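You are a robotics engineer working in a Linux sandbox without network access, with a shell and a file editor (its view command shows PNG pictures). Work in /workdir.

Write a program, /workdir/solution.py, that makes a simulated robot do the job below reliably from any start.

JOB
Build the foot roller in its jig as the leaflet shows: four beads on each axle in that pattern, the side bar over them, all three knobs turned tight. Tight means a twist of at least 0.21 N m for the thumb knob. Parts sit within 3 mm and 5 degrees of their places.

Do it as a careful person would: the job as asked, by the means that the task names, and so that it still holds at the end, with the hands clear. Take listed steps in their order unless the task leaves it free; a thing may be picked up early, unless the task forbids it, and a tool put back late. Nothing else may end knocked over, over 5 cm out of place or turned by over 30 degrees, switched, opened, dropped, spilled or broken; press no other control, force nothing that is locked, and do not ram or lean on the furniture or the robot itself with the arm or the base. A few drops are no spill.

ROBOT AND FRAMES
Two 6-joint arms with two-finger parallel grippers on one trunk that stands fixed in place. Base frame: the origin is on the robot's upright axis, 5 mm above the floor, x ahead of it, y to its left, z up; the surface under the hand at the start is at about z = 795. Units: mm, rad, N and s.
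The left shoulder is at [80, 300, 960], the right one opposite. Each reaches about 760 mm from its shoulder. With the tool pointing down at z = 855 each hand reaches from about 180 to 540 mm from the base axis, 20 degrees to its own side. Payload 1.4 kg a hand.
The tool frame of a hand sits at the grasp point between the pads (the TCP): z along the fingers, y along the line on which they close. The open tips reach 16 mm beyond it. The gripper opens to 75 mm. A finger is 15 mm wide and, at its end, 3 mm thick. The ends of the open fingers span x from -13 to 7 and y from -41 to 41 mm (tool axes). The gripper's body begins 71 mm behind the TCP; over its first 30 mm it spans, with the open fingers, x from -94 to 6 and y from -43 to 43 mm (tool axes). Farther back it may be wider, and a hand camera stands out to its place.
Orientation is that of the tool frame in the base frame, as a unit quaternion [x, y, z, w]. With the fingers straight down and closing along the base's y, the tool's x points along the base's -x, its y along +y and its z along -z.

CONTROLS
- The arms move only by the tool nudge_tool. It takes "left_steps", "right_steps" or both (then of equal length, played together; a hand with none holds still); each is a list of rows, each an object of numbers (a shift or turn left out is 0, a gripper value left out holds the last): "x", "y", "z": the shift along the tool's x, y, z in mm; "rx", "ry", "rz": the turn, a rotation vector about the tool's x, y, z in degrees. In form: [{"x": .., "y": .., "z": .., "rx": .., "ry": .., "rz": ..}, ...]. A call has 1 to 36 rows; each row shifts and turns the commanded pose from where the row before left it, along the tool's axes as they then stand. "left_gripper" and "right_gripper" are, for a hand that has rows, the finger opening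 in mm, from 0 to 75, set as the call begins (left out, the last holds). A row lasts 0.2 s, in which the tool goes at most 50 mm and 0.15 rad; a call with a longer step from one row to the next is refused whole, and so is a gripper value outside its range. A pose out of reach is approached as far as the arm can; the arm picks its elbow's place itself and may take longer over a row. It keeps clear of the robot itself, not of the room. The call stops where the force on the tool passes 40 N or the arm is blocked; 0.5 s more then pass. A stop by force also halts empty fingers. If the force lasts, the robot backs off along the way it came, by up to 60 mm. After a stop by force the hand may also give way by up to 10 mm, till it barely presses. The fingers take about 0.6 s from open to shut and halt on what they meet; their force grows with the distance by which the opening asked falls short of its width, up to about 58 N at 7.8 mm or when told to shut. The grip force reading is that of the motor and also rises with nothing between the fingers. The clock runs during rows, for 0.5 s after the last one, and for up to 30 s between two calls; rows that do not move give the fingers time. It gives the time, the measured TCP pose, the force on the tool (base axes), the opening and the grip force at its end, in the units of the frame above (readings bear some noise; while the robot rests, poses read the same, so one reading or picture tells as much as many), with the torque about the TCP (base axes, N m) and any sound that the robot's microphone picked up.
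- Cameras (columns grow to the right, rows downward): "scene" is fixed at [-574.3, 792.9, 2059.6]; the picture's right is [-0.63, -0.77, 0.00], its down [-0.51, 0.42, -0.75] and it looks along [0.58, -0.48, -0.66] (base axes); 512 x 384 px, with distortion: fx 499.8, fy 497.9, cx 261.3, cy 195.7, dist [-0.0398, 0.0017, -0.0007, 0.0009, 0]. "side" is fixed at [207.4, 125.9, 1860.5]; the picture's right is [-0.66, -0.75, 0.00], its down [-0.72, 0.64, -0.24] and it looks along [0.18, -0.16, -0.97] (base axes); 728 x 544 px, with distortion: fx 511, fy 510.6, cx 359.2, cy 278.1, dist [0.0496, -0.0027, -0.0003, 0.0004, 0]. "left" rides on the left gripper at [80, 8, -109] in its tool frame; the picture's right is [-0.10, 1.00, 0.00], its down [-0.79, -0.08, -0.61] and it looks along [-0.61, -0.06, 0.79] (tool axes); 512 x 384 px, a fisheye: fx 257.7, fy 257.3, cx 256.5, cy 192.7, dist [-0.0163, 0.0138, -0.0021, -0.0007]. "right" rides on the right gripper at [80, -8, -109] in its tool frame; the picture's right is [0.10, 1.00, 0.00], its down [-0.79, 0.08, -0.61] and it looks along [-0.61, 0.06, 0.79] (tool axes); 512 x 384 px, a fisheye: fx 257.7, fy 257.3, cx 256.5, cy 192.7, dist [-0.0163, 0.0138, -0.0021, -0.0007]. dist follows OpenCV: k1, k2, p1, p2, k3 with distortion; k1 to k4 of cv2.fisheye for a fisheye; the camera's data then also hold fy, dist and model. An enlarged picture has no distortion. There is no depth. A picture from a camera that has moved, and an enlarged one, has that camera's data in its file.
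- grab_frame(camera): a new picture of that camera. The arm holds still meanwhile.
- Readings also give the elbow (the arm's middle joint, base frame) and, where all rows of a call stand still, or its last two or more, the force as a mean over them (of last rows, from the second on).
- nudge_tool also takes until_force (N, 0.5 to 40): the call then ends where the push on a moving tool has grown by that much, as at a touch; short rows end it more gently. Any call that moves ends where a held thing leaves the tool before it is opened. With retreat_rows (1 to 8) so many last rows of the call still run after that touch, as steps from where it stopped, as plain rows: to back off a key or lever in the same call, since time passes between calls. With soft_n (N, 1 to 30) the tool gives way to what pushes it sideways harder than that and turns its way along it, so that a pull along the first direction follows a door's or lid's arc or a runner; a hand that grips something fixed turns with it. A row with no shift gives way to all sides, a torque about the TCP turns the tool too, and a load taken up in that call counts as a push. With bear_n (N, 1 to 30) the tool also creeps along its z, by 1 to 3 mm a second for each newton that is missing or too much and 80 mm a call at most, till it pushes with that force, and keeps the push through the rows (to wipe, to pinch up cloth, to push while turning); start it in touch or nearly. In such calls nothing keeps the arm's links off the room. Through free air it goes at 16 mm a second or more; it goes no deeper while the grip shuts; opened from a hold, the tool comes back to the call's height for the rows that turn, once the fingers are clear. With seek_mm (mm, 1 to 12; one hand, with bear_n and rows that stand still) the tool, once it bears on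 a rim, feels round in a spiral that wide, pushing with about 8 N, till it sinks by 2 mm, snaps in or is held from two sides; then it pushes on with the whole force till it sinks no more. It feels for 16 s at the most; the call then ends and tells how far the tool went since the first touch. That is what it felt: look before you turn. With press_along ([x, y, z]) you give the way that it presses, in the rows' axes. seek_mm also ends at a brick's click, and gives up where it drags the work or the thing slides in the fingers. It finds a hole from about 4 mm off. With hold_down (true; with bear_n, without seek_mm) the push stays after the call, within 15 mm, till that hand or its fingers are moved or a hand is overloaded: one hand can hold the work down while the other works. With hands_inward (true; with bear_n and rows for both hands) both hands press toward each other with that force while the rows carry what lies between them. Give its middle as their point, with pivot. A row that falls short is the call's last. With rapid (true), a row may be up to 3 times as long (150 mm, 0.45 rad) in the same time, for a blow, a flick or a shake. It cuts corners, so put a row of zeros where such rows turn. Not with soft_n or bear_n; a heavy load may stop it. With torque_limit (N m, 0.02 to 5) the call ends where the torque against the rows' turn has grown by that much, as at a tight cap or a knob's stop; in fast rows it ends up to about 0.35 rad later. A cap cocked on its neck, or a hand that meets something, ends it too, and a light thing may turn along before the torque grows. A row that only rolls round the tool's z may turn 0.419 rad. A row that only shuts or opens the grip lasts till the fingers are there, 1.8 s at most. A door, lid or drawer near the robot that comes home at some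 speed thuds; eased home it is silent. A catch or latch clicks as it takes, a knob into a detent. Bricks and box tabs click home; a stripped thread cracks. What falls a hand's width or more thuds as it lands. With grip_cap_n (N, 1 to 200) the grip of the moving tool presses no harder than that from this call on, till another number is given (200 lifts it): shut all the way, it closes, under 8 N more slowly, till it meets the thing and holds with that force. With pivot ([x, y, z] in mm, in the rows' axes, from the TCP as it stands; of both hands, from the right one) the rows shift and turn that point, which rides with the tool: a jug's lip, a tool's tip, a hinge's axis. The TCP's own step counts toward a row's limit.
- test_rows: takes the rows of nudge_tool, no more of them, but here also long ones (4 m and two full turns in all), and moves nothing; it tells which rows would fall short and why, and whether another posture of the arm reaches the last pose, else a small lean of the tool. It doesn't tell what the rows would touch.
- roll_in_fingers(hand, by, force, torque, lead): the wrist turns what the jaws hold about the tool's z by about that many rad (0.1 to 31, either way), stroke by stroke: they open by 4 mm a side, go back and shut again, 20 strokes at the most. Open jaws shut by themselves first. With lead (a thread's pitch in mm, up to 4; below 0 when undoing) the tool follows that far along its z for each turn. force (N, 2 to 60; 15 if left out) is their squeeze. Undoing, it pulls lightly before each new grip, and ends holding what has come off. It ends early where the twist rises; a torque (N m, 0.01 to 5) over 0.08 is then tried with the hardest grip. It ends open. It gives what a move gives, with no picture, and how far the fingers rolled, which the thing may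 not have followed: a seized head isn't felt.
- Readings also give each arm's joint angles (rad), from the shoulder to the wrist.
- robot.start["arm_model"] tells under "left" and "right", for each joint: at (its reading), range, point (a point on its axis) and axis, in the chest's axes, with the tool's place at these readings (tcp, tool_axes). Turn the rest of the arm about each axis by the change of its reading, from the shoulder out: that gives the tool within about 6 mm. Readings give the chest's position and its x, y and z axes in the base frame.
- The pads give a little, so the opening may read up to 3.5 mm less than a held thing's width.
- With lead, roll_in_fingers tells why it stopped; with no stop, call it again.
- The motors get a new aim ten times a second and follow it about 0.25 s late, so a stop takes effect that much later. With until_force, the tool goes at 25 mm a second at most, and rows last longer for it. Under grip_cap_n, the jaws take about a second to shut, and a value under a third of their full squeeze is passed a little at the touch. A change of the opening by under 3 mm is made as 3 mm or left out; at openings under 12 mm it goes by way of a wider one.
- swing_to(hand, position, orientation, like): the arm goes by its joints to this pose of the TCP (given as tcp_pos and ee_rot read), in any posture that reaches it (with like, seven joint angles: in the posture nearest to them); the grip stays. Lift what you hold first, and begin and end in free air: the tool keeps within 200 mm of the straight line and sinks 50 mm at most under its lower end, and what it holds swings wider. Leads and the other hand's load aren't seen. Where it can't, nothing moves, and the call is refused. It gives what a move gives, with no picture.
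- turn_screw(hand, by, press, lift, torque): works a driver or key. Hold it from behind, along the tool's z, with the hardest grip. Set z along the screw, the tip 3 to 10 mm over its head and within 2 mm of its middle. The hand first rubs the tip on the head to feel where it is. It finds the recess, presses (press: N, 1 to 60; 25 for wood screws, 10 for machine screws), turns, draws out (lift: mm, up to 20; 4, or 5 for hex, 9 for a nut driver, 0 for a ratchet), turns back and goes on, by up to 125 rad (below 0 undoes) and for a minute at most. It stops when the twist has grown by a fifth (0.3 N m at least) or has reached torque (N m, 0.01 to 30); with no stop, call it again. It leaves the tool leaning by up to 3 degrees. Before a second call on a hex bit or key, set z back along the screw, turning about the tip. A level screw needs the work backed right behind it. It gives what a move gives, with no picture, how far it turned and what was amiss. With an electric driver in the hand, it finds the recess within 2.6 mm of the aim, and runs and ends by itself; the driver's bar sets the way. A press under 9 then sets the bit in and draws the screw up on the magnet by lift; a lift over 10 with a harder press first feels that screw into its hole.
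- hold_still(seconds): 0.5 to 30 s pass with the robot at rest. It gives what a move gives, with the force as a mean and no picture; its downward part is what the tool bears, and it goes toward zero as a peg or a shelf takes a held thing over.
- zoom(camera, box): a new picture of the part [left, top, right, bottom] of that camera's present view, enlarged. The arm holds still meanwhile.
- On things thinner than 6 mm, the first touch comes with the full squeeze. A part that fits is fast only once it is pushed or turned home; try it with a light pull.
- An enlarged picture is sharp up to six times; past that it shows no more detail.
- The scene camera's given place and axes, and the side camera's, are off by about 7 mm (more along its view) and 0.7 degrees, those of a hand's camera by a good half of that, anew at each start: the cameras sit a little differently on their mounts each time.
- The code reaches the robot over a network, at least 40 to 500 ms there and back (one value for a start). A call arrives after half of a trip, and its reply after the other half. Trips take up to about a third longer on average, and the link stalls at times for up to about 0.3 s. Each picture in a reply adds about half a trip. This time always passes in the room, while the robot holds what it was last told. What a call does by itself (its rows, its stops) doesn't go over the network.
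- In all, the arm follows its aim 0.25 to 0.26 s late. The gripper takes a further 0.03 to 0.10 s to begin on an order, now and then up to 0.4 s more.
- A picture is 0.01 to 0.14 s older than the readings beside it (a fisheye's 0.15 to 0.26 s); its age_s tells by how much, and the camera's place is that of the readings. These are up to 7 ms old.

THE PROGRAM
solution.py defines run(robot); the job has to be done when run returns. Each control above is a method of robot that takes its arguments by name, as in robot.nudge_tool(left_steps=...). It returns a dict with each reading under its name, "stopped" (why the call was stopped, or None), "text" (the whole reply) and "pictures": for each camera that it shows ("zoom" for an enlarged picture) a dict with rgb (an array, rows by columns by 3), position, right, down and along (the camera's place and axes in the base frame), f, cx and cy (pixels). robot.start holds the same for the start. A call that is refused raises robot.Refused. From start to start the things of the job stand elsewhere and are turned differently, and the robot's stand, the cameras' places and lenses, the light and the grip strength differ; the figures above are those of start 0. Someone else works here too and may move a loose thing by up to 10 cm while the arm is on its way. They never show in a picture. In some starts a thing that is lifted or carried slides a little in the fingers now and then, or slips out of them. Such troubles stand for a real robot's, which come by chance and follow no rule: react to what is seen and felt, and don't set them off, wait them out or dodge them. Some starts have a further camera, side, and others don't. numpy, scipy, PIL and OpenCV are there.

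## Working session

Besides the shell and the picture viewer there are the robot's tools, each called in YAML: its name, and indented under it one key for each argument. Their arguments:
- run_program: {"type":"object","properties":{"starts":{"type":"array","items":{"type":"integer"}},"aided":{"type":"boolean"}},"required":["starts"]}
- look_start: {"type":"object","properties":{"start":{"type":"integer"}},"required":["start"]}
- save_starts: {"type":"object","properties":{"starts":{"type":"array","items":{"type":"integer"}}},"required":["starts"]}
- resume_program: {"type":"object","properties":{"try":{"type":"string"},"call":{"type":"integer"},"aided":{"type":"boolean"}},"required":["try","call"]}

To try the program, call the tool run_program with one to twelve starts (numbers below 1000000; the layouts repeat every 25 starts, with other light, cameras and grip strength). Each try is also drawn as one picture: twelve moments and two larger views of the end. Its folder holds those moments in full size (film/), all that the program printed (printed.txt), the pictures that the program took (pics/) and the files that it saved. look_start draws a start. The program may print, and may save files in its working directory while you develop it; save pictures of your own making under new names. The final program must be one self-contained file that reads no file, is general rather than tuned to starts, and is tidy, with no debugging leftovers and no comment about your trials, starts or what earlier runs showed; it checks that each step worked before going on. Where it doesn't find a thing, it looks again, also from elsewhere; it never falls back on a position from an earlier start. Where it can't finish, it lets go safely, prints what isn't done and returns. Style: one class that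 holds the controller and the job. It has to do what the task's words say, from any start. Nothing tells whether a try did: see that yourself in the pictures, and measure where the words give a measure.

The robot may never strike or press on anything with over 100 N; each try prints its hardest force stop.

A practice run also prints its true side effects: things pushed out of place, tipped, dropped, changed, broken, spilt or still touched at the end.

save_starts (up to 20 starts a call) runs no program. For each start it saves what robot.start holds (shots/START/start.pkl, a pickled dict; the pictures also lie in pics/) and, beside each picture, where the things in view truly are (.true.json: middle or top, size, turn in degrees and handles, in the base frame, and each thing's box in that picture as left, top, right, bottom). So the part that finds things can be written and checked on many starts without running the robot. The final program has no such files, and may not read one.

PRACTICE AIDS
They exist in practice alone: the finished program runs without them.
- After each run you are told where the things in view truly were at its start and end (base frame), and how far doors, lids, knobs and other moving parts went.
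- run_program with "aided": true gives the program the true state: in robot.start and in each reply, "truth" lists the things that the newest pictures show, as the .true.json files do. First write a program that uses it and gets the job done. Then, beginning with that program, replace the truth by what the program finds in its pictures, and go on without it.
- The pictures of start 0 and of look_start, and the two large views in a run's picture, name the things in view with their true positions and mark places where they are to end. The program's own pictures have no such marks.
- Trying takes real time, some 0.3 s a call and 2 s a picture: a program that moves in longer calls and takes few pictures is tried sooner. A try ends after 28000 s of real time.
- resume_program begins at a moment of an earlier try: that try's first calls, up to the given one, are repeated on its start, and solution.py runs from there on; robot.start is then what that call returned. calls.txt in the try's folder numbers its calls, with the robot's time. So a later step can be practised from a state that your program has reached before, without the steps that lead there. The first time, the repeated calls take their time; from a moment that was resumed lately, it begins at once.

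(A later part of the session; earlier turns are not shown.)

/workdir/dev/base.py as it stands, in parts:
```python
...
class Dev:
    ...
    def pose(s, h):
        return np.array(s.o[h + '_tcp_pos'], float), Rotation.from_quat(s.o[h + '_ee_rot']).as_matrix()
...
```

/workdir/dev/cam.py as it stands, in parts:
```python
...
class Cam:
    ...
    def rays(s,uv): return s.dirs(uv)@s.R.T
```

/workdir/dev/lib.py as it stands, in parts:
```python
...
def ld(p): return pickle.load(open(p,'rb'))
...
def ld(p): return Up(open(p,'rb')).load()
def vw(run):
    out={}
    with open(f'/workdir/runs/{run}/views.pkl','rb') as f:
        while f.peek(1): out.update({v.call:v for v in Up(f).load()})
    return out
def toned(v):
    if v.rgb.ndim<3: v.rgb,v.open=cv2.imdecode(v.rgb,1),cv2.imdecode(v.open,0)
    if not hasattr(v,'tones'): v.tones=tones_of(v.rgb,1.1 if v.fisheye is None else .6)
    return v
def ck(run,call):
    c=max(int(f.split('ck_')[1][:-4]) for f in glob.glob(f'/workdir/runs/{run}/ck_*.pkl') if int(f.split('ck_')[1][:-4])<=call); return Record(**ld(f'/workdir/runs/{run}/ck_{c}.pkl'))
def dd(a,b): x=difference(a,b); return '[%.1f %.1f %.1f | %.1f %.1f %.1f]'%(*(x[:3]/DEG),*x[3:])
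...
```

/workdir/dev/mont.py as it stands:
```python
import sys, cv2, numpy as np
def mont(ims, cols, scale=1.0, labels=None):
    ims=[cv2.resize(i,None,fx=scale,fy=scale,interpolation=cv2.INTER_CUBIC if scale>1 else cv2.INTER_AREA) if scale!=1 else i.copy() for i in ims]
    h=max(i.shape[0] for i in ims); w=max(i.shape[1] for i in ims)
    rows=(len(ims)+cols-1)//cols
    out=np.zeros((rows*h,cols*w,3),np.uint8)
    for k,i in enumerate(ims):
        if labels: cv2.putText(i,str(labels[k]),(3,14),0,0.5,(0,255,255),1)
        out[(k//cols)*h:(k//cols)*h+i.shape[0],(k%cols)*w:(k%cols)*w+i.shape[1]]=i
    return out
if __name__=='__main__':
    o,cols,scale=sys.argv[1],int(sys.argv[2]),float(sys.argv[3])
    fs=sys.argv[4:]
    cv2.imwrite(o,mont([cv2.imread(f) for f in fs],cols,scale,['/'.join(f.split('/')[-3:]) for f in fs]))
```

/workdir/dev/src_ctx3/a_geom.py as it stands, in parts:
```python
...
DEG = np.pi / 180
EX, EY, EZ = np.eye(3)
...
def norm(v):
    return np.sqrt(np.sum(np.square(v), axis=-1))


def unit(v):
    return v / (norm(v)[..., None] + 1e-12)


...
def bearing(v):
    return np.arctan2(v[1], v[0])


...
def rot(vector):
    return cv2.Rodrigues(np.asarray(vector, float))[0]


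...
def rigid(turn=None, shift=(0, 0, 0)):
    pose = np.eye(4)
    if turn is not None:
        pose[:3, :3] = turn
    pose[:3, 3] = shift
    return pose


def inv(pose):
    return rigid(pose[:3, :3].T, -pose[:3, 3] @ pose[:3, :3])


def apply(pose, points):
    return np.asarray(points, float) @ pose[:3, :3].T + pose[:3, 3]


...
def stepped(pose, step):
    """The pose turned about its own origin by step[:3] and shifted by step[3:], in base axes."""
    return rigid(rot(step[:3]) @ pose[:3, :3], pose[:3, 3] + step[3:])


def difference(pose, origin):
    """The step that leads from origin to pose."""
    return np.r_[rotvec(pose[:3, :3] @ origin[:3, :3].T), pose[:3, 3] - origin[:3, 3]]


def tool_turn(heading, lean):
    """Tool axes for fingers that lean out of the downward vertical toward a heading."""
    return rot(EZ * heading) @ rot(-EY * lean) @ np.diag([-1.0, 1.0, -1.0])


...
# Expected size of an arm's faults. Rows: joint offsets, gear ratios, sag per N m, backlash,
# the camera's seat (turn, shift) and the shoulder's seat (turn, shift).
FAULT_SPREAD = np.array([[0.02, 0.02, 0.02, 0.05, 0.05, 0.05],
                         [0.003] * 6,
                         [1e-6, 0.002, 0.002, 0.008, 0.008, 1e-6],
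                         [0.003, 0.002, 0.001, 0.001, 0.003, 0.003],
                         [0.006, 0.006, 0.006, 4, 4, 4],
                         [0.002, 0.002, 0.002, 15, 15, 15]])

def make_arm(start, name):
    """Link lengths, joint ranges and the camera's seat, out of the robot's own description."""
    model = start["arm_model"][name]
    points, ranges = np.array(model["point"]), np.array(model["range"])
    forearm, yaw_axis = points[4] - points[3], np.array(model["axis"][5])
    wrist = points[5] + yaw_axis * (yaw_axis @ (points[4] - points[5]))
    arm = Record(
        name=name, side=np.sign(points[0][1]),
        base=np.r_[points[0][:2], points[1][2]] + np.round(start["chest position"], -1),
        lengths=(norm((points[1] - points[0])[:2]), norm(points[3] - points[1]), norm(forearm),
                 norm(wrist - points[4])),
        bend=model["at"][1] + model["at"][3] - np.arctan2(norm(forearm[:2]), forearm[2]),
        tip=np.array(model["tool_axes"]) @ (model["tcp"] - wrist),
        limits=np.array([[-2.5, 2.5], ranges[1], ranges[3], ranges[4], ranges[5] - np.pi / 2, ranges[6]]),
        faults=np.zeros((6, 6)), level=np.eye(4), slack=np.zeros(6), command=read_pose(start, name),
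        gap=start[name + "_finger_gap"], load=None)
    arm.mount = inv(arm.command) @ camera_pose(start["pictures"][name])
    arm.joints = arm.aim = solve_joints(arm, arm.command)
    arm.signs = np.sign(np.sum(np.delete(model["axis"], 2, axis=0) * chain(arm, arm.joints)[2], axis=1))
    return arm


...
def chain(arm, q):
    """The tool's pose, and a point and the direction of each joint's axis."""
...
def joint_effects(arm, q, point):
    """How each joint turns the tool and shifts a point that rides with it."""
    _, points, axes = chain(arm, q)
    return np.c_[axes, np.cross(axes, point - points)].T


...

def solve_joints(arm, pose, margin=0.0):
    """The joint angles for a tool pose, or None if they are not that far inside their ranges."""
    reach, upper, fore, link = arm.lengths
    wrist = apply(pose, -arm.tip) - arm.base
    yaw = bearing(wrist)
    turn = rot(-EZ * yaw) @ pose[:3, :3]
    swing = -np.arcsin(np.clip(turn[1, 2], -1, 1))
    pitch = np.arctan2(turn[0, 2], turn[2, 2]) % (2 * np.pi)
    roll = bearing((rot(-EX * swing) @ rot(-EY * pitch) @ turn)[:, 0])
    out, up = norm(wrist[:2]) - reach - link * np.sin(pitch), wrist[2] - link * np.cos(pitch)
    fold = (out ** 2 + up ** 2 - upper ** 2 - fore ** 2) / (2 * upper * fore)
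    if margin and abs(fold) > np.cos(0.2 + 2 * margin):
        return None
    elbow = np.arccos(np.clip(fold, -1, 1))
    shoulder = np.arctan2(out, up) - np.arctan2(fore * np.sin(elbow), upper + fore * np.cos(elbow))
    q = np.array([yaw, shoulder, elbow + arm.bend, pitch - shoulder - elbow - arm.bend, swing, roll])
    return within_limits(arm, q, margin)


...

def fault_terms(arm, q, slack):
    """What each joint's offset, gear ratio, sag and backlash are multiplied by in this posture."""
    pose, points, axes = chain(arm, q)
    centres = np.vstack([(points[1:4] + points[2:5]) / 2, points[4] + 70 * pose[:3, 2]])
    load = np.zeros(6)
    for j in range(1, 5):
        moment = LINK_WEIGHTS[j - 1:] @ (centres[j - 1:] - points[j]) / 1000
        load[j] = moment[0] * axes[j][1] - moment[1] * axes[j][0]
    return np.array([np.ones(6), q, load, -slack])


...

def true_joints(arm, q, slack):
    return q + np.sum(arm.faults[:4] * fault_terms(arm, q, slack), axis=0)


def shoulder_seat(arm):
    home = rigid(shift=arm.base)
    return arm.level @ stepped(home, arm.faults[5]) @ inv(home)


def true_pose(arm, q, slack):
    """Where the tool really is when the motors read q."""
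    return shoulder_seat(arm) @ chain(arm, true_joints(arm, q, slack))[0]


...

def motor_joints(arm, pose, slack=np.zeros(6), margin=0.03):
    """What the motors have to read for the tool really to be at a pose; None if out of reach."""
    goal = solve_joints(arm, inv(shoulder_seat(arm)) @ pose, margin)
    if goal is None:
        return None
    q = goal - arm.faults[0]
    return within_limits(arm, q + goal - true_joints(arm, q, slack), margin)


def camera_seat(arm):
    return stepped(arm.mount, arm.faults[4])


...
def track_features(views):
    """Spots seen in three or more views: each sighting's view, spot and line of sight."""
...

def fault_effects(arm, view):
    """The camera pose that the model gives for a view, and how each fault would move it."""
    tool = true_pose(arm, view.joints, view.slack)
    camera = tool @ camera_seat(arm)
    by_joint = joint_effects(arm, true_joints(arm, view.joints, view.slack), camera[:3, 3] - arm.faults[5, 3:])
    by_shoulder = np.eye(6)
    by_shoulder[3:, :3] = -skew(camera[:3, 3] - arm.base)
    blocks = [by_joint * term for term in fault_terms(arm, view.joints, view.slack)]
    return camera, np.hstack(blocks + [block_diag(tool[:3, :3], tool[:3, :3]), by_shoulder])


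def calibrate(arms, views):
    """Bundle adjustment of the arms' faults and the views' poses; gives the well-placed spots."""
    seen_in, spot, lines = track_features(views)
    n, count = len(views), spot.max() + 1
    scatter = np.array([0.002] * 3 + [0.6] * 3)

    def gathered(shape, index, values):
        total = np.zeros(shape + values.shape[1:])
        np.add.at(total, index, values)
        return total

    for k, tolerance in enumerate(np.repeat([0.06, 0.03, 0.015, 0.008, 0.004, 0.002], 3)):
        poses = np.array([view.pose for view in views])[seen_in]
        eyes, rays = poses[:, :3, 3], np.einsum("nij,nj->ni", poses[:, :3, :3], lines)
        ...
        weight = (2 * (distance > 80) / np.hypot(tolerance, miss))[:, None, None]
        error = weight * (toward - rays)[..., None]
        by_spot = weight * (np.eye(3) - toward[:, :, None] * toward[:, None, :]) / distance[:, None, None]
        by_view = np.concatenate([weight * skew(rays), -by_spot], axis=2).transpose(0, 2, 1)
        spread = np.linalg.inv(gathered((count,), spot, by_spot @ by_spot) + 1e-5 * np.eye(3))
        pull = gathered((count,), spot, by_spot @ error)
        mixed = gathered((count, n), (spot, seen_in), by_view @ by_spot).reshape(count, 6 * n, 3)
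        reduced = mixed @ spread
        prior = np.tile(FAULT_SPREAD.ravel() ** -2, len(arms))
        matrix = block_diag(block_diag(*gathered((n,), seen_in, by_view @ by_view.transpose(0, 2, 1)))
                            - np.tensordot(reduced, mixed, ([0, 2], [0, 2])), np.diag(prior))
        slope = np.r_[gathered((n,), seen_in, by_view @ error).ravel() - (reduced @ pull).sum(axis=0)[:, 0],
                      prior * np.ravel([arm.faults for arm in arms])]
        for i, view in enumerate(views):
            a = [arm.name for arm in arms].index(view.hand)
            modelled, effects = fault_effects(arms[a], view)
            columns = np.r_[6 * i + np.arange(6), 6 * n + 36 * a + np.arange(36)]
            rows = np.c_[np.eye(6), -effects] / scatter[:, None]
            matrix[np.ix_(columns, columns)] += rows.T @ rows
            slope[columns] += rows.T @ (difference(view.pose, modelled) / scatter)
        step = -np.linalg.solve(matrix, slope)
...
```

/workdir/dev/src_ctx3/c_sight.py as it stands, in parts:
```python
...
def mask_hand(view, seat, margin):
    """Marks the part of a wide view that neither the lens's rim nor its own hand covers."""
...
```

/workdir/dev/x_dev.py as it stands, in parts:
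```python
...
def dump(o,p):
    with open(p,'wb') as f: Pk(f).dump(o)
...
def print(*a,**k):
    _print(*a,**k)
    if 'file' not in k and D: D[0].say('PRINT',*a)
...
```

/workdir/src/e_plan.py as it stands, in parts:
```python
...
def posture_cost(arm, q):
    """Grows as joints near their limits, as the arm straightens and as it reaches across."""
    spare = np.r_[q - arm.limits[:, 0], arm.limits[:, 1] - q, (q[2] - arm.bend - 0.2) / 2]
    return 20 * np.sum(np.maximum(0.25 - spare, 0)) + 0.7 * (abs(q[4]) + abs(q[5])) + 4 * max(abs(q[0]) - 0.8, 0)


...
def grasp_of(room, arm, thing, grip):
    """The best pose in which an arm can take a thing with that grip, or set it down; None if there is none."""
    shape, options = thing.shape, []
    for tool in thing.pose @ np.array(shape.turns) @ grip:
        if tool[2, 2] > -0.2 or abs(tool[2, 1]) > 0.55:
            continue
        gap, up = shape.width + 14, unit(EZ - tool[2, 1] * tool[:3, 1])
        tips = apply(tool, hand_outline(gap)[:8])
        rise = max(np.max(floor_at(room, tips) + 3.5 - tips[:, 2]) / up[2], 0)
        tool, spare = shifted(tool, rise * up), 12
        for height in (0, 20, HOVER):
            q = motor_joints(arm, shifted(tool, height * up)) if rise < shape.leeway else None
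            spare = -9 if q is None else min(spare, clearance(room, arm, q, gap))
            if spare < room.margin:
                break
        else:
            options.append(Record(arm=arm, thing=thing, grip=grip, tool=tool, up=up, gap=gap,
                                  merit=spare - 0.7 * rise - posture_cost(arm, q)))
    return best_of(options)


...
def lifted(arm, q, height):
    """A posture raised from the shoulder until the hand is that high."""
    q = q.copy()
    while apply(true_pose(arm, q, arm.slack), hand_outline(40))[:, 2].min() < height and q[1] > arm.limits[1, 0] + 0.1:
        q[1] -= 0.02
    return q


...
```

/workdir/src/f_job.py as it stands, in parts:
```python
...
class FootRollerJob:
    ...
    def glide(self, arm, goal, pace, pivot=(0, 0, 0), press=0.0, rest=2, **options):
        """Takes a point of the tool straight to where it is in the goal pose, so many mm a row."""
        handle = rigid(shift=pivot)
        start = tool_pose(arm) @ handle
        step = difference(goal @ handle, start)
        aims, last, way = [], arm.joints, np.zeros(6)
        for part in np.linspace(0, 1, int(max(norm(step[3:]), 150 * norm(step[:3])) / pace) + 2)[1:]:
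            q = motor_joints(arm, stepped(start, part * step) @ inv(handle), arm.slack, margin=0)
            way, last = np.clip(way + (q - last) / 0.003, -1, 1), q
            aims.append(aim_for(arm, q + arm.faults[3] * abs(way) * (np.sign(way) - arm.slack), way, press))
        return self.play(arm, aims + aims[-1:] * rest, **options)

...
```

```bash
cd /workdir/dev; cat > t29.py <<'E'
from lib import *
from scipy.optimize import least_squares
for s in (1,2,6):
    run='026_start%d'%s; S=ck(run,100); V=[toned(v) for v in vw(run).values()]; A,B=V[:34],V[34:]
    for v in B: mask_hand(v,camera_seat(S.arms[v.hand=='right']),2.5)
    seen,spot,lines=track_features(A+B)
    P=np.array([v.pose for v in A+B])[seen]; rays=np.einsum('nij,nj->ni',P[:,:3,:3],lines); ac=np.eye(3)-rays[:,:,None]*rays[:,None]
    X={}
    for k in np.unique(spot[seen>=34]):
        m=(spot==k)&(seen<34)
        if m.sum()>=3:
            M=ac[m].sum(0); x=np.linalg.solve(M+1e-9*np.eye(3),(ac[m]@P[m,:3,3:]).sum(0))[:,0]
            if norm(unit(x-P[m,:3,3])-rays[m]).max()<.004 and np.linalg.eigvalsh(M)[0]>.05: X[k]=x
    for i,v in enumerate(B):
        m=np.flatnonzero((seen==34+i)&np.isin(spot,list(X))); x=np.array([X[k] for k in spot[m]])
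        f=lambda s:(unit(apply(inv(stepped(v.pose,s)),x))-lines[m]).ravel()
        r=least_squares(f,np.zeros(6),loss='soft_l1',f_scale=.002,x_scale=[.003]*3+[1]*3)
        Y=rigid(rot(-EZ*v.joints[0]))
        if (s,v.hand) in ((1,'right'),(2,'left'),(6,'right')) or i%4==3: print(s,v.hand[0],(v.joints/DEG).round()[2],len(m),dd(Y@stepped(v.pose,r.x),Y@v.pose))
        v.pose=stepped(v.pose,r.x)
    pickle.dump((S.arms,[Record(hand=v.hand,joints=v.joints,slack=v.slack,pose=v.pose) for v in V]),open('sw%d.pkl'%s,'wb'))
E
python3 t29.py
```

```text
1 l 52.0 266 [0.0 0.1 -0.1 | 0.3 -0.5 -0.0]
1 l 35.0 277 [-0.0 -0.0 -0.1 | 0.4 -0.5 -0.1]
1 l 20.0 257 [0.0 0.0 -0.1 | 0.9 -0.8 0.4]
1 r 80.0 72 [-0.0 -0.2 0.0 | -1.8 0.7 0.6]
1 r 65.0 83 [-0.1 -0.0 -0.1 | -2.3 0.7 -0.2]
1 r 57.0 98 [-0.1 0.1 -0.2 | 1.1 -0.3 0.1]
1 r 52.0 87 [-0.2 0.2 -0.1 | 3.2 -1.5 -0.8]
1 r 48.0 93 [-0.1 0.3 -0.4 | 5.1 -2.8 0.0]
1 r 43.0 87 [-0.1 0.5 -0.5 | 7.8 -3.4 -0.6]
1 r 39.0 103 [-0.1 0.6 -0.4 | 10.0 -3.9 -2.2]
1 r 36.0 103 [-0.1 0.6 -0.5 | 10.0 -5.0 -2.7]
1 r 33.0 102 [-0.0 0.8 -0.5 | 11.3 -5.6 -4.2]
1 r 30.0 87 [-0.1 0.6 -0.5 | 13.1 -5.3 -3.7]
1 r 26.0 85 [-0.2 0.3 -0.5 | 14.7 -6.6 -5.6]
1 r 23.0 83 [0.0 1.0 -0.5 | 16.2 -7.0 -6.3]
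2 l 79.0 214 [-0.0 0.0 -0.1 | 1.5 -0.2 0.3]
2 l 66.0 219 [-0.0 0.0 -0.1 | 1.6 -0.3 0.3]
2 l 58.0 219 [-0.1 -0.0 0.0 | 0.2 -0.2 0.7]
2 l 51.0 246 [-0.1 0.1 0.0 | -2.6 -1.2 0.9]
2 l 48.0 233 [0.0 0.2 -0.0 | -3.7 -1.9 0.4]
2 l 43.0 228 [0.0 0.4 -0.1 | -5.7 -3.0 0.1]
2 l 39.0 229 [-0.0 0.5 -0.2 | -7.4 -4.1 -0.0]
2 l 36.0 240 [-0.0 0.6 -0.3 | -8.1 -5.1 -0.9]
2 l 31.0 221 [-0.0 1.0 -0.3 | -10.3 -5.5 -1.9]
2 l 30.0 209 [-0.1 0.7 -0.3 | -10.6 -5.9 -0.8]
2 l 18.0 172 [-0.0 0.5 -0.4 | -13.6 -6.8 -2.6]
2 l 23.0 215 [-0.0 0.9 -0.4 | -13.1 -7.7 -2.0]
2 r 51.0 73 [0.1 -0.1 0.1 | -0.1 -0.1 -0.5]
2 r 37.0 72 [0.1 0.3 -0.0 | 0.8 0.4 2.0]
2 r 20.0 72 [0.0 0.4 -0.0 | 0.6 0.9 1.6]
6 l 51.0 162 [-0.1 0.0 -0.1 | -0.3 -1.0 0.4]
6 l 35.0 162 [-0.1 0.0 -0.1 | 0.2 -1.0 0.3]
6 l 20.0 151 [-0.0 -0.1 -0.0 | 0.3 -0.7 0.9]
6 r 80.0 123 [-0.1 -0.2 -0.0 | -0.0 0.6 -0.9]
6 r 65.0 133 [-0.1 -0.1 0.0 | -0.2 0.6 -1.0]
6 r 58.0 127 [-0.1 -0.0 0.0 | -0.2 0.5 -0.3]
6 r 51.0 144 [-0.0 -0.1 -0.0 | -0.2 0.7 -1.0]
6 r 48.0 138 [-0.1 -0.1 0.1 | 1.3 1.1 -0.5]
6 r 43.0 141 [0.0 0.0 0.2 | 3.5 1.7 -0.8]
6 r 40.0 141 [0.0 0.1 0.3 | 5.2 3.2 -0.9]
6 r 36.0 137 [0.0 0.2 0.6 | 7.2 5.2 -0.9]
6 r 31.0 128 [0.0 0.3 0.6 | 9.2 5.9 -0.6]
6 r 27.0 135 [0.1 0.7 0.7 | 10.5 6.7 -3.7]
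6 r 23.0 141 [0.1 0.2 0.9 | 12.4 8.3 -0.3]
6 r 21.0 139 [0.0 0.4 0.9 | 13.4 8.5 0.1]
```

```bash
cd /workdir/dev; cat > t30.py <<'E'
from lib import *
from scipy.optimize import least_squares
print([ (os.path.basename(d)[9:],(lambda S:(S.arms[1].faults[5,3:]-S.arms[0].faults[5,3:]).round().tolist())(ck(os.path.basename(d),100))) for d in sorted(glob.glob('/workdir/runs/023_*'))])
def tj(a,q,sl,cap,lim,mode):
    t=true_joints(a,q,sl); p=chain(a,t)[0][:3,3]; e=p-chain(a,q)[0][:3,3]
    ex=e*max(1-cap/norm(e),0)
    J=joint_effects(a,q,chain(a,q)[0][:3,3])
    d={0:lambda:np.r_[np.linalg.solve(J[3:,:3],ex),0,0,0],1:lambda:np.linalg.solve(J,np.r_[0,0,0,ex]),2:lambda:(lambda x:np.r_[x,-x[1]-x[2],0,0])(np.linalg.solve(J[3:,:3]-np.c_[0*J[3:,3],J[3:,3],J[3:,3]],ex))}[mode]()
    return t-d*min(1,lim/(abs(d).max()+1e-9))
for s in (1,2,6):
    arms,V=ld('sw%d.pkl'%s); F0=np.array([a.faults[:5].copy() for a in arms])
    for mode in (0,1,2):
        def f(x):
            for k,a in enumerate(arms): a.faults=np.vstack([x[30*k:30*k+30].reshape(5,6),np.zeros(6)])
            G=rigid(rot(x[60:63]),x[63:66]); r=[]
            for v in V:
                a=arms[v.hand=='right']; r.append(difference(v.pose,G@a.level@chain(a,tj(a,v.joints,v.slack,x[66],x[67],mode))[0]@camera_seat(a))/([.002]*3+[.6]*3))
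            return np.r_[np.ravel(r),x[:60]/np.tile(FAULT_SPREAD[:5].ravel(),2)]
        r=least_squares(f,np.r_[F0.ravel(),np.zeros(6),13,.1],x_scale=np.r_[np.tile(FAULT_SPREAD[:5].ravel(),2),[.01]*3,[5]*3,3,.03],max_nfev=12)
        R=r.fun[:6*len(V)].reshape(-1,6)
        print(s,mode,'cost %.0f'%r.cost,'cap %.1f lim %.3f'%tuple(r.x[66:]),'max %.1f'%(norm(R[:,3:]).max()*.6),np.sqrt((R**2).mean(0)),flush=True)
E
time python3 t30.py
```

```text
[('1', [-23.0, -4.0, 7.0]), ('12', [13.0, 4.0, -2.0]), ('2', [-18.0, -9.0, 7.0]), ('22', [10.0, -1.0, 1.0]), ('23', [-8.0, 1.0, 4.0]), ('3', [-7.0, -2.0, 2.0]), ('4', [-9.0, 1.0, 4.0]), ('5', [-15.0, -5.0, 5.0]), ('6', [-10.0, 0.0, 1.0]), ('7', [-8.0, -4.0, 4.0]), ('8', [-10.0, 6.0, 7.0]), ('9', [1.0, -1.0, -1.0])]
1 0 cost 1208 cap 29.6 lim 0.100 max 10.4 [0.86 2.21 1.98 4.71 2.12 1.72]
1 1 cost 1123 cap 784.7 lim -0.207 max 8.5 [0.92 2.19 1.88 4.19 2.34 1.67]
1 2 cost 950 cap 15.7 lim 0.037 max 6.6 [1.15 1.47 1.91 3.36 2.7  1.66]
2 0 cost 912 cap 44.9 lim -0.302 max 7.5 [1.02 1.67 1.35 3.34 3.27 1.3 ]
2 1 cost 912 cap 20.6 lim 0.001 max 7.5 [1.03 1.66 1.35 3.31 3.3  1.29]
2 2 cost 872 cap 23.8 lim 0.014 max 7.4 [1.03 1.66 1.46 3.1  3.3  1.31]
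6 0 cost 1134 cap 16.5 lim 0.100 max 11.8 [1.02 1.45 1.95 3.92 3.76 1.14]
6 1 cost 447 cap 17.0 lim 0.036 max 4.8 [0.85 1.14 1.8  1.78 1.95 1.41]
6 2 cost 336 cap 17.6 lim 0.042 max 4.9 [0.82 1.06 0.94 1.72 1.64 1.43]
real	2m14.737s
user	2m22.198s
sys	0m0.044s
```

```bash
cd /workdir/dev; cat > t30.py <<'E'
from lib import *
from scipy.optimize import least_squares
def Rv(ax,t): return Rotation.from_rotvec(np.outer(t,ax)).as_matrix()
def vchain(a,Q):
    reach,upper,fore,link=a.lengths; Y=Rv(EZ,Q[:,0]); P=Y@Rv(EY,Q[:,1:4].sum(1))
    w=a.base+reach*Y[:,:,0]+upper*(Y@Rv(EY,Q[:,1]))[:,:,2]+fore*(Y@Rv(EY,Q[:,1]+Q[:,2]-a.bend))[:,:,2]+link*P[:,:,2]
    T=P@Rv(EX,Q[:,4])@Rv(EZ,Q[:,5]); return T,w+T@a.tip
def prep(arms,V):
    out=[]
    for a in arms:
        W=[v for v in V if v.hand==a.name]; Q=np.array([v.joints for v in W])
        out.append((a,Q,np.array([fault_terms(a,v.joints,v.slack) for v in W]),np.array([joint_effects(a,q,chain(a,q)[0][:3,3]) for q in Q]),np.array([inv(a.level)@v.pose for v in W])))
    return out
def solve(D,corr,p0,ps,base=1e-3):
    def f(x):
        G=rigid(rot(x[60:63]),x[63:66]); r=[]
        for k,(a,Q,Tm,J,P) in enumerate(D):
            F=x[30*k:30*k+30].reshape(5,6); dq=(F[:4]*Tm).sum(1); T,p=vchain(a,Q+dq-corr(a,Q,dq,J,x[69:],F))
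            C=stepped(a.mount,F[4]); R=G[:3,:3]@T@C[:3,:3]; c=apply(G,p+T@C[:3,3])+k*x[66:69]
            r.append(np.c_[Rotation.from_matrix(P[:,:3,:3]@R.transpose(0,2,1)).as_rotvec()/.002,(P[:,:3,3]-c)/.6])
        return np.r_[np.vstack(r).ravel(),x[:60]/np.tile(FAULT_SPREAD[:5].ravel(),2),x[66:69]/base]
    F0=np.array([d[0].faults[:5] for d in D])
    r=least_squares(f,np.r_[F0.ravel(),np.zeros(9),p0],x_scale=np.r_[np.tile(FAULT_SPREAD[:5].ravel(),2),[.01]*3,[5]*3,[base]*3,ps],max_nfev=25)
    r.R=r.fun[:-63].reshape(-1,6); return r
def lim(d,l,o): return d*np.minimum(1,abs(l)/(np.linalg.norm(d,o,axis=1,keepdims=True)+1e-9))
def three(J,e): return np.c_[np.linalg.solve(J[:,3:,:3],e[...,None])[...,0],0*e]
def err(J,dq,w): return (J[:,3:]@(dq*w)[...,None])[...,0]
WR=np.r_[0,0,0,1,1,1]
def damped(J,e,l):
    A=J[:,3:,:3]; return np.c_[(A.transpose(0,2,1)@np.linalg.solve(A@A.transpose(0,2,1)+l*l*np.eye(3),e[...,None]))[...,0],0*e]
M={'wrist max':(lambda a,Q,dq,J,p,F:lim(three(J,p[0]*err(J,dq,WR)),p[1],np.inf),[.8,.15],[.2,.05]),
   'wrist l2':(lambda a,Q,dq,J,p,F:lim(three(J,p[0]*err(J,dq,WR)),p[1],2),[.8,.15],[.2,.05]),
   'all max':(lambda a,Q,dq,J,p,F:lim(three(J,p[0]*err(J,dq,1)),p[1],np.inf),[.8,.15],[.2,.05]),
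   'offs max':(lambda a,Q,dq,J,p,F:lim(three(J,p[0]*err(J,F[0]+0*dq,WR)),p[1],np.inf),[.8,.15],[.2,.05]),
   'six':(lambda a,Q,dq,J,p,F:lim(np.linalg.solve(J,np.c_[0*Q[:,:3],p[0]*err(J,F[0]+0*dq,WR)][...,None])[...,0],p[1],np.inf),[.8,.15],[.2,.05]),
   'damped':(lambda a,Q,dq,J,p,F:damped(J,p[0]*err(J,dq,WR),p[1]),[.8,50],[.2,20])}
if __name__=='__main__':
  for s in (1,2,6):
    D=prep(*ld('sw%d.pkl'%s))
    for n,m in M.items():
        r=solve(D,*m); print(s,n,'cost %.0f'%r.cost,r.x[69:].round(3).tolist(),'max %.1f'%(norm(r.R[:,3:]).max()*.6),np.sqrt((r.R**2).mean(0)),flush=True)
E
time python3 t30.py
```

```text
1 wrist max cost 1093 [-0.14, -4.286] max 7.9 [0.95 2.36 1.98 3.91 2.36 1.63]
1 wrist l2 cost 1093 [-0.14, 8.767] max 7.9 [0.95 2.36 1.98 3.91 2.36 1.63]
1 all max cost 1073 [-0.192, 17.186] max 7.6 [0.96 2.43 2.06 3.79 2.38 1.57]
1 offs max cost 1103 [-0.14, -17.216] max 8.1 [0.92 2.29 1.99 3.99 2.37 1.68]
1 six cost 909 [0.446, 0.09] max 6.6 [0.84 1.47 1.88 3.54 2.35 1.74]
1 damped cost 1090 [0.396, 243.21] max 8.3 [0.93 2.09 1.77 4.11 2.31 1.71]
2 wrist max cost 873 [-0.197, -21.382] max 7.3 [0.99 1.74 1.37 3.07 3.32 1.34]
2 wrist l2 cost 873 [-0.197, -21.214] max 7.3 [0.99 1.74 1.37 3.07 3.32 1.34]
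2 all max cost 880 [-0.219, 0.011] max 7.3 [1.03 1.72 1.22 3.35 3.08 1.29]
2 offs max cost 883 [-0.212, -5.651] max 7.3 [0.99 1.7  1.38 3.14 3.32 1.33]
2 six cost 747 [0.45, 0.086] max 5.7 [1.   1.62 1.36 2.66 2.93 1.48]
2 damped cost 896 [0.357, 278.691] max 7.3 [1.04 1.65 1.3  3.28 3.23 1.42]
6 wrist max cost 725 [-0.066, -30.794] max 8.5 [0.83 1.23 1.86 2.21 3.36 1.2 ]
6 wrist l2 cost 725 [-0.066, -30.794] max 8.5 [0.83 1.23 1.86 2.21 3.36 1.2 ]
6 all max cost 721 [-0.088, -3.811] max 8.5 [0.85 1.25 1.87 2.17 3.35 1.21]
6 offs max cost 729 [-0.033, 15.348] max 8.6 [0.8  1.18 1.85 2.26 3.39 1.19]
6 six cost 549 [0.407, -0.081] max 5.7 [0.9  1.03 1.86 1.77 2.58 1.5 ]
6 damped cost 726 [0.124, 239.321] max 8.6 [0.76 1.14 1.84 2.26 3.42 1.15]
real	0m6.053s
user	0m11.801s
sys	0m0.044s
```

```bash
cd /workdir/dev; export OMP_NUM_THREADS=1; cat > t31.py <<'E'
from t30 import *
def six(J,e,r=0): return np.linalg.solve(J,np.c_[0*e+r,e][...,None])[...,0]
def u(a,p): return p[1:4] if a.side>0 else p[4:7]
M={'none':lambda a,Q,dq,J,p,F:0,
 'base6':lambda a,Q,dq,J,p,F:lim(six(J,u(a,p)+0*Q[:,:3]),p[0],np.inf),
 'plane6':lambda a,Q,dq,J,p,F:lim(six(J,Rv(EZ,Q[:,0])@u(a,p)),p[0],np.inf),
 'tool6':lambda a,Q,dq,J,p,F:lim(six(J,vchain(a,Q)[0]@u(a,p)),p[0],np.inf),
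 'base3':lambda a,Q,dq,J,p,F:lim(three(J,u(a,p)+0*Q[:,:3]),p[0],np.inf),
 'prop6':lambda a,Q,dq,J,p,F:lim(six(J,abs(u(a,p)[0])/30*err(J,dq,1)),p[0],np.inf),
}
for s,p0 in ((1,[.1,1,1,1,20,-5,0]),(2,[.1,-17,-5,0,1,1,1]),(6,[.1,1,1,1,15,10,0])):
    D=prep(*ld('sw%d.pkl'%s))
    for n,m in M.items():
      for base in (15,1e-3):
        r=solve(D,m,p0,[.05]+[5]*6,base); print(s,n,'cost %.0f'%r.cost,r.x[66:69].round(),'%.3f'%r.x[69],r.x[70:].round(),'max %.1f'%(norm(r.R[:,3:]).max()*.6),np.sqrt((r.R**2).mean(0)),flush=True)
E
time python3 t31.py | cut -c1-150
```

```text
1 none cost 903 [-17.  -4.  22.] 0.792 [-127.  -10.   12.  393. -101.  236.] max 8.0 [0.54 1.75 1.5  3.7  2.3  1.8 ]
1 none cost 1123 [-0. -0.  0.] 0.894 [ 253.  211.  112.  523. -223.  686.] max 8.5 [0.92 2.19 1.88 4.18 2.34 1.69]
1 base6 cost 199 [ 3. -6. -5.] 0.134 [-7. -1.  9. 25. -4. -7.] max 1.8 [0.56 1.15 1.41 0.89 0.75 0.95]
1 base6 cost 199 [ 0. -0. -0.] 0.134 [-4. -8.  4. 25. -4. -7.] max 1.8 [0.56 1.15 1.41 0.89 0.75 0.95]
1 plane6 cost 431 [-13.  -6.  15.] 0.064 [ 1. -0.  1. 14. -6. -6.] max 4.3 [0.72 1.34 1.67 2.01 1.49 1.28]
1 plane6 cost 556 [-0. -0.  0.] 0.058 [    -5.     -3.      8.  21803.  -7916. -11990.] max 5.0 [0.89 1.43 1.93 2.12 2.08 1.31]
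1 tool6 cost 265 [-20.  -5.  12.] -0.075 [ -4.   0.  19. -13.  -8.  17.] max 3.1 [0.51 1.26 1.41 1.36 0.89 1.  ]
1 tool6 cost 320 [-0. -0.  0.] -0.120 [  1.  -2.   3. -19.  -8.  15.] max 3.7 [0.72 1.27 1.49 1.48 1.35 0.94]
1 base3 cost 735 [-17.  -4.  30.] -5.242 [-0. -2. -1. -7. -4. 16.] max 6.6 [0.63 1.52 1.19 2.86 2.21 1.67]
1 base3 cost 957 [-0. -0.  0.] 8.253 [ 0. -4.  6. -9. -3.  8.] max 7.3 [0.94 1.87 1.4  3.58 2.31 1.51]
1 prop6 cost 473 [-41.  -7.  20.] -0.040 [ -0.  19.  -0.  11. -20.  24.] max 4.1 [0.83 1.36 1.54 2.27 1.55 1.26]
1 prop6 cost 1010 [-0. -0.  0.] -0.028 [  0.   1.   1. -14.  -5.   0.] max 6.5 [1.07 1.5  1.88 3.74 2.95 1.47]
2 none cost 622 [-13.  -9.  17.] -0.765 [-198.    1.   31.  115.  -14. -130.] max 7.0 [0.66 1.4  1.07 3.   2.43 1.05]
2 none cost 912 [-0. -0.  0.] -0.773 [-116. -198.  -48.  105.  -30. -107.] max 7.5 [1.02 1.68 1.35 3.34 3.27 1.29]
2 base6 cost 170 [-1. -2. 12.] 0.138 [-18.  -5.  -2.   2.   2.   4.] max 2.2 [0.75 1.33 0.99 0.76 0.77 0.88]
2 base6 cost 172 [ 0. -0.  0.] 0.141 [-18.  -5.  -2.   4.   4.  -7.] max 1.9 [0.75 1.33 0.99 0.71 0.81 0.92]
2 plane6 cost 302 [-11.  -7.  18.] 0.098 [-12.  -6.  -1.  -1.   0.   2.] max 3.1 [0.74 1.45 1.13 1.7  1.34 1.05]
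2 plane6 cost 442 [-0. -0.  0.] 0.091 [-12.  -6.   0.   4.   4.  -8.] max 4.3 [0.7  1.43 1.33 2.34 1.83 1.1 ]
2 tool6 cost 208 [-15.  -9.   5.] -0.135 [16. -8. -5. -4.  2. -3.] max 2.7 [0.69 1.33 1.   1.2  0.84 0.88]
2 tool6 cost 373 [-0. -0.  0.] -0.146 [17. -9. -4. -4.  2. -3.] max 3.3 [1.27 1.47 1.08 1.82 1.6  0.89]
2 base3 cost 518 [-13.  -8.  23.] -9.156 [  5.  -4. -12.   1.  -1.   1.] max 6.1 [0.61 1.32 1.04 2.46 2.22 1.04]
2 base3 cost 742 [-0. -0.  0.] 1.647 [ 5. -7. -6.  0.  1. -5.] max 6.5 [1.06 1.62 1.46 2.88 2.61 1.41]
2 prop6 cost 493 [-54.  -9.  18.] 0.017 [828.  -5.  -0.   0.   1.   1.] max 5.0 [0.89 1.49 1.02 2.68 1.6  1.17]
2 prop6 cost 872 [ 0. -0.  0.] 0.094 [   1.  168. -111.   11.  -23. -141.] max 7.4 [0.77 1.52 1.27 3.36 3.19 1.37]
6 none cost 686 [-9. -1. 10.] -0.372 [ 84. 240. -60. 326.  13. 150.] max 8.2 [0.7  1.03 1.81 2.21 3.3  1.15]
6 none cost 730 [-0. -0.  0.] 0.153 [-69. 211. -15. 311.  68. 227.] max 8.6 [0.79 1.16 1.84 2.28 3.4  1.17]
6 base6 cost 187 [ 1. 14. -2.] 0.155 [ 3. -1.  3. 15. 14. -1.] max 2.6 [0.6  0.9  1.71 0.56 0.8  0.95]
6 base6 cost 186 [0. 0. 0.] 0.158 [ 2. 13.  1. 15. 14. -1.] max 2.6 [0.59 0.91 1.71 0.55 0.79 0.95]
6 plane6 cost 409 [-7.  3.  7.] 0.063 [ 0. -1. -0.  8.  6. -2.] max 4.1 [0.8  1.04 1.86 1.66 1.96 1.2 ]
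6 plane6 cost 429 [-0.  0.  0.] 0.058 [-1.  1.  3.  8.  6. -3.] max 4.6 [0.88 1.05 1.88 1.65 2.08 1.22]
6 tool6 cost 535 [-7.  1. 11.] 0.024 [-2.  1.  6.  1.  6.  3.] max 6.1 [0.7  1.05 1.77 2.38 2.12 1.42]
6 tool6 cost 834 [-0. -0.  0.] 0.000 [ -0. -38. -16.  27. -17. -28.] max 10.4 [0.71 1.06 1.74 2.72 3.64 1.61]
6 base3 cost 635 [-10.   1.  16.] -4.586 [ 1. -1. -0. -2.  2.  8.] max 7.7 [0.78 1.03 1.76 1.96 3.12 1.17]
6 base3 cost 697 [-0.  0.  0.] 0.734 [ 1. -1.  4. -2.  1.  4.] max 8.3 [0.82 1.13 1.78 2.19 3.29 1.15]
6 prop6 cost 392 [-5.  1.  8.] -0.034 [   0. -131. -192.   11.  -15.  207.] max 4.6 [0.8  1.08 1.8  1.55 1.82 1.34]
6 prop6 cost 425 [-0.  0.  0.] -0.037 [  0.  -1. -15.  11.   7.   8.] max 4.7 [0.88 1.13 1.83 1.81 1.84 1.29]
real	0m14.757s
user	0m14.680s
sys	0m0.052s
```

```bash
cd /workdir/dev; export OMP_NUM_THREADS=1; cat > t32.py <<'E'
from t30 import *
def six(J,e,r=0): return np.linalg.solve(J,np.c_[0*e+r,e][...,None])[...,0]
def u(a,p): return p[1:4] if a.side>0 else p[4:7]
def home(a,F):
    q=a.home; return (chain(a,q+(F[:4]*a.hterms).sum(0))[0]-a.hpose)[:3,3]
M={'free':lambda a,Q,dq,J,p,F:lim(six(J,u(a,p)+0*Q[:,:3]),.15,np.inf),
   'home':lambda a,Q,dq,J,p,F:lim(six(J,home(a,F)+0*Q[:,:3]),p[0],np.inf),
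   'none':lambda *a:0}
def sets():
    for s in (1,2,6): yield s,ld('sw%d.pkl'%s)
    for s in (1,2,5,9,12,22):
        run='023_start%d'%s; yield run,(ck(run,100).arms,list(vw(run).values())[:34])
for s,(arms,V) in sets():
    for a in arms: a.home=solve_joints(a,rigid(tool_turn(0,0),[397,300*a.side,883])); a.hterms=fault_terms(a,a.home,np.zeros(6)); a.hpose=chain(a,a.home)[0]
    D=prep(arms,V); p0=np.r_[.15,home(arms[0],arms[0].faults),home(arms[1],arms[1].faults)]
    for n,base in (('free',1e-3),('home',1e-3),('home',15),('none',15)):
        r=solve(D,M[n],p0,[.05]+[5]*6,base); print(s,n,'cost %.0f'%r.cost,r.x[66:69].round(),'%.3f'%r.x[69] if n=='home' else '',*([r.x[70:].round(),np.r_[home(arms[0],r.x[:30].reshape(5,6)),home(arms[1],r.x[30:60].reshape(5,6))].round()] if n=='free' else []),'max %.1f'%(norm(r.R[:,3:]).max()*.6),flush=True)
E
time python3 t32.py | cut -c1-150
```

```text
1 free cost 204 [-0. -0.  0.]  [-0. -8.  2. 26. -4. -6.] [ 0. -9. -0. 25. -3. -9.] max 2.0
1 home cost 216 [-0.  0.  0.] 0.132 max 2.6
1 home cost 209 [-3.  2.  1.] 0.131 max 2.4
1 none cost 903 [-17.  -4.  22.]  max 8.0
2 free cost 172 [0. 0. 0.]  [-19.  -5.  -2.   4.   4.  -7.] [-24.  -1.   1.  -2.   3.  -6.] max 1.9
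2 home cost 285 [-0. -0. -0.] 0.171 max 2.8
2 home cost 234 [-6. -5. -1.] 0.164 max 3.2
2 none cost 622 [-13.  -9.  17.]  max 7.0
6 free cost 187 [0. 0. 0.]  [ 2. 13.  1. 15. 14. -1.] [-0. 10.  2. 15. 10. -2.] max 2.5
6 home cost 218 [ 0.  0. -0.] 0.142 max 2.6
6 home cost 188 [ 9. -0. -2.] 0.153 max 2.5
6 none cost 686 [-9. -1. 10.]  max 8.2
023_start1 free cost 86 [-0. -0. -0.]  [14. -6.  3. 24. -3. -3.] [ 1.  0.  1. 24.  6. -6.] max 1.6
023_start1 home cost 104 [ 0.  0. -0.] 0.144 max 2.1
023_start1 home cost 89 [-1.  3. -2.] 0.141 max 1.8
023_start1 none cost 152 [-20.  -4.   7.]  max 4.8
023_start2 free cost 55 [-0. -0. -0.]  [-20.  -6.  -1.  -1.   4.  -6.] [-23.   2.   1.  -2.   6.  -6.] max 1.5
023_start2 home cost 118 [ 0. -0. -0.] 0.178 max 1.9
023_start2 home cost 59 [-8. -6. -4.] 0.164 max 1.4
023_start2 none cost 81 [-15.  -9.   7.]  max 2.7
023_start5 free cost 49 [-0. -0. -0.]  [-7. 12.  1.  9. 16. -4.] [-10.  -1.  -1.   8.   4.  -6.] max 1.3
023_start5 home cost 52 [0. 0. 0.] 0.976 max 1.3
023_start5 home cost 51 [7. 1. 0.] 2.928 max 1.3
023_start5 none cost 51 [-13.  -5.   5.]  max 1.4
023_start9 free cost 65 [ 0. -0. -0.]  [ -4.  -2. -10.   8.  -1.  -9.] [-11. -11.  -0. -13. -12.  -3.] max 1.5
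023_start9 home cost 82 [-0. -0. -0.] 0.502 max 1.7
023_start9 home cost 72 [-1. -2. -3.] 0.834 max 1.5
023_start9 none cost 67 [ 1. -1. -1.]  max 1.5
023_start12 free cost 47 [ 0. -0. -0.]  [ 6.  1.  9. -9. -3. 11.] [ 8.  3. -5. -9. -1.  0.] max 1.3
023_start12 home cost 53 [-0. -0.  0.] 1.453 max 1.2
023_start12 home cost 48 [-3. -0.  3.] 1.396 max 1.4
023_start12 none cost 49 [12.  4. -2.]  max 1.4
023_start22 free cost 47 [ 0.  0. -0.]  [14. -7. -9. 10. -6. -9.] [ 3. -5. -2. -9. -3. -3.] max 1.2
023_start22 home cost 59 [ 0.  0. -0.] 1.053 max 1.5
023_start22 home cost 54 [-5.  2. -1.] 2.029 max 1.2
023_start22 none cost 51 [ 8. -1.  1.]  max 1.2
real	0m10.153s
user	0m9.828s
sys	0m0.304s
```

```bash
cd /workdir; export OMP_NUM_THREADS=1; cp -r src dev/src_023; python3 - <<'E'
import re
p='src/a_geom.py'; s=open(p).read()
s=s.replace('''# the camera's seat (turn, shift) and the shoulder's seat (turn, shift).''','''# the camera's seat (turn, shift), and the tilt of the shoulder's seat with the shift of the readings.''')
s=s.replace("[0.002, 0.002, 0.002, 15, 15, 15]])","[0.002, 0.002, 0.002, 25, 25, 25]])\n# The most that a joint makes up for the shift of the readings, which tells as the arm straightens.\nSHIFT_LIMIT = 0.145")
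s=s.replace("arm.joints = arm.aim = solve_joints(arm, arm.command)","arm.joints = arm.aim = arm.home = solve_joints(arm, arm.command)")
a=s.index("def solve_joints"); b=s.index("def fault_terms")
s=s[:a]+'''def solve_joints(arm, pose):
    """The joint angles for a tool pose; those of the straight arm if it is too far away."""
    reach, upper, fore, link = arm.lengths
    wrist = apply(pose, -arm.tip) - arm.base
    yaw = bearing(wrist)
    turn = rot(-EZ * yaw) @ pose[:3, :3]
    swing = -np.arcsin(np.clip(turn[1, 2], -1, 1))
    pitch = np.arctan2(turn[0, 2], turn[2, 2]) % (2 * np.pi)
    roll = bearing((rot(-EX * swing) @ rot(-EY * pitch) @ turn)[:, 0])
    out, up = norm(wrist[:2]) - reach - link * np.sin(pitch), wrist[2] - link * np.cos(pitch)
    elbow = np.arccos(np.clip((out ** 2 + up ** 2 - upper ** 2 - fore ** 2) / (2 * upper * fore), -1, 0.999))
    shoulder = np.arctan2(out, up) - np.arctan2(fore * np.sin(elbow), upper + fore * np.cos(elbow))
    return np.array([yaw, shoulder, elbow + arm.bend, pitch - shoulder - elbow - arm.bend, swing, roll])


def joint_room(arm, q):
    """How far each joint is from the ends of its range, and the elbow from being too straight."""
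    return np.r_[q - arm.limits[:, 0], arm.limits[:, 1] - q, (q[2] - arm.bend - 0.2) / 2]


'''+s[b:]
a=s.index("def true_joints"); b=s.index("def true_pose")
s=s[:a]+'''def true_joints(arm, q, slack):
    shift = np.linalg.solve(joint_effects(arm, q, arm.base), np.r_[0, 0, 0, arm.faults[5, 3:]])
    return q + np.sum(arm.faults[:4] * fault_terms(arm, q, slack), axis=0) + shift / max(abs(shift).max() / SHIFT_LIMIT, 1)


def shoulder_seat(arm):
    return arm.level @ rigid(rot(arm.faults[5, :3]), arm.base) @ rigid(shift=-arm.base)


'''+s[b:]
a=s.index("def motor_joints"); b=s.index("def camera_seat")
s=s[:a]+'''def motor_joints(arm, pose, slack=np.zeros(6), rounds=5):
    """What the motors have to read for the tool really to be at a pose."""
    q = goal = solve_joints(arm, inv(shoulder_seat(arm)) @ pose)
    for _ in range(rounds):
        q = q + goal - true_joints(arm, q, slack)
    return q


def posture_for(arm, pose, margin=0.03):
    """Roughly the same, or None if the joints would not be that far inside their ranges."""
    if joint_room(arm, motor_joints(arm, pose, rounds=0) - arm.faults[0]).min() < margin:
        return None
    q = motor_joints(arm, pose, rounds=2)
    return q if joint_room(arm, q).min() > margin else None


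'''+s[b:]
a=s.index("def fault_effects"); b=s.index("def calibrate")
s=s[:a]+'''def fault_effects(arm, view):
    """The camera pose that the model gives for a view, and how each fault would move it."""
    nudges = np.diag(FAULT_SPREAD.ravel() / 100)
    trials = [Record(**vars(arm) | dict(faults=arm.faults + nudge.reshape(6, 6))) for nudge in nudges]
    camera, *moved = (true_pose(each, view.joints, view.slack) @ camera_seat(each) for each in [arm] + trials)
    return camera, np.transpose([difference(pose, camera) for pose in moved]) / nudges.diagonal()


def fault_prior(arm):
    """The inverse covariance of the faults: each is small, and in the home posture they nearly cancel at the TCP."""
    by_joint = joint_effects(arm, arm.home, chain(arm, arm.home)[0][:3, 3])[3:]
    rows = np.hstack([by_joint * term for term in fault_terms(arm, arm.home, np.zeros(6))] + [np.eye(3, 12, 9)]) / 4
    return np.diag(FAULT_SPREAD.ravel() ** -2) + rows.T @ rows


'''+s[b:]
s=s.replace("        prior = np.tile(FAULT_SPREAD.ravel() ** -2, len(arms))\n","")
s=s.replace("    scatter = np.array([0.002] * 3 + [0.6] * 3)\n","    scatter, prior = np.array([0.002] * 3 + [0.6] * 3), block_diag(*map(fault_prior, arms))\n")
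s=s.replace("np.diag(prior))","prior)").replace("prior * np.ravel([arm.faults","prior @ np.ravel([arm.faults")
open(p,'w').write(s)
p='src/e_plan.py'; s=open(p).read()
s=s.replace("motor_joints(","posture_for(")
s=s.replace('''    spare = np.r_[q - arm.limits[:, 0], arm.limits[:, 1] - q, (q[2] - arm.bend - 0.2) / 2]
    return 20 * np.sum(np.maximum(0.25 - spare, 0))''','''    return 20 * np.sum(np.maximum(0.25 - joint_room(arm, q), 0))''')
open(p,'w').write(s)
p='src/f_job.py'; s=open(p).read()
s=s.replace("arm.slack, margin=0)","arm.slack)")
open(p,'w').write(s)
E
cat > dev/t33.py <<'E'
from lib import *
import time
for s in (1,2,6):
    run='026_start%d'%s; S=ck(run,100); V=[toned(v) for v in list(vw(run).values())[:34]]; _,W=ld('sw%d.pkl'%s)
    for a in S.arms: a.faults=np.zeros((6,6)); a.level=np.eye(4); a.home=solve_joints(a,rigid(tool_turn(0,0),[397,300*a.side,883]))
    P=lambda v:true_pose(S.arms[v.hand=='right'],v.joints,v.slack)@camera_seat(S.arms[v.hand=='right'])
    for v in V: v.pose=P(v)
    t=time.time(); sp,m=calibrate(S.arms,V); print(s,len(sp),m,round(time.time()-t),[a.faults[5,3:] for a in S.arms])
    X=np.array([v.pose[:3,3] for v in V]); Y=np.array([v.pose[:3,3] for v in W[:34]]); R=Rotation.align_vectors(X-X.mean(0),Y-Y.mean(0))[0].as_matrix(); G=rigid(R,X.mean(0)-R@Y.mean(0))
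    print(' res',max(norm((v.pose-P(v))[:3,3]) for v in V),np.array([norm((G@w.pose-P(w))[:3,3]) for w in W[34:]]).round(1))
    a=S.arms[s!=2]; print([norm((true_pose(a,motor_joints(a,true_pose(a,w.joints,w.slack),w.slack,k),w.slack)-true_pose(a,w.joints,w.slack))[:3,3]).round(1).item() for k in (2,5) for w in W[34:46]])
E
cd dev; python3 t33.py
```

```text
1 1275 0.0009640795587965037 21 [array([ 0.84, 11.14, -2.32]), array([-26.02,   3.98,   4.87])]
 res 1.793846395036742 [1.8 1.8 1.7 1.8 1.9 2.2 2.  1.7 2.2 1.9 2.4 2.  1.7 1.9 2.3 1.9 1.7 2.  2.1 0.8 1.9 1.9 2.9 3.2]
[0.1, 0.1, 0.3, 0.2, 0.2, 0.2, 0.1, 0.1, 0.1, 0.1, 0.1, 0.1, 0.0, 0.0, 0.0, 0.0, 0.0, 0.0, 0.0, 0.0, 0.0, 0.0, 0.0, 0.0]
2 1087 0.0008337307036841129 18 [array([21.71,  4.05, -1.53]), array([-0.41, -2.18,  2.49])]
 res 0.8853482623050217 [0.8 0.9 1.6 1.8 1.7 1.7 1.5 2.2 3.3 2.4 5.5 3.7 0.7 0.7 0.8 1.5 1.1 2.2 2.6 2.4 1.3 1.9 1.7 1.9]
[0.2, 0.1, 0.2, 0.1, 0.1, 0.1, 0.1, 0.1, 0.0, 0.0, 0.0, 0.1, 0.0, 0.0, 0.0, 0.0, 0.0, 0.0, 0.0, 0.0, 0.0, 0.0, 0.0, 0.1]
6 964 0.0009615981881769896 21 [array([-0.26, -7.65, -1.76]), array([-15.72,  -6.92,   1.06])]
 res 1.1099054992480737 [0.4 0.4 0.9 0.9 0.8 0.9 1.  0.9 0.9 0.9 0.9 1.1 1.2 1.1 0.3 1.1 0.8 0.7 1.6 3.3 3.3 4.9 5.  5. ]
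[0.0, 0.1, 0.2, 0.3, 0.4, 0.3, 0.1, 0.2, 0.1, 0.1, 0.1, 0.1, 0.0, 0.0, 0.0, 0.0, 0.0, 0.0, 0.0, 0.0, 0.0, 0.0, 0.0, 0.0]
```

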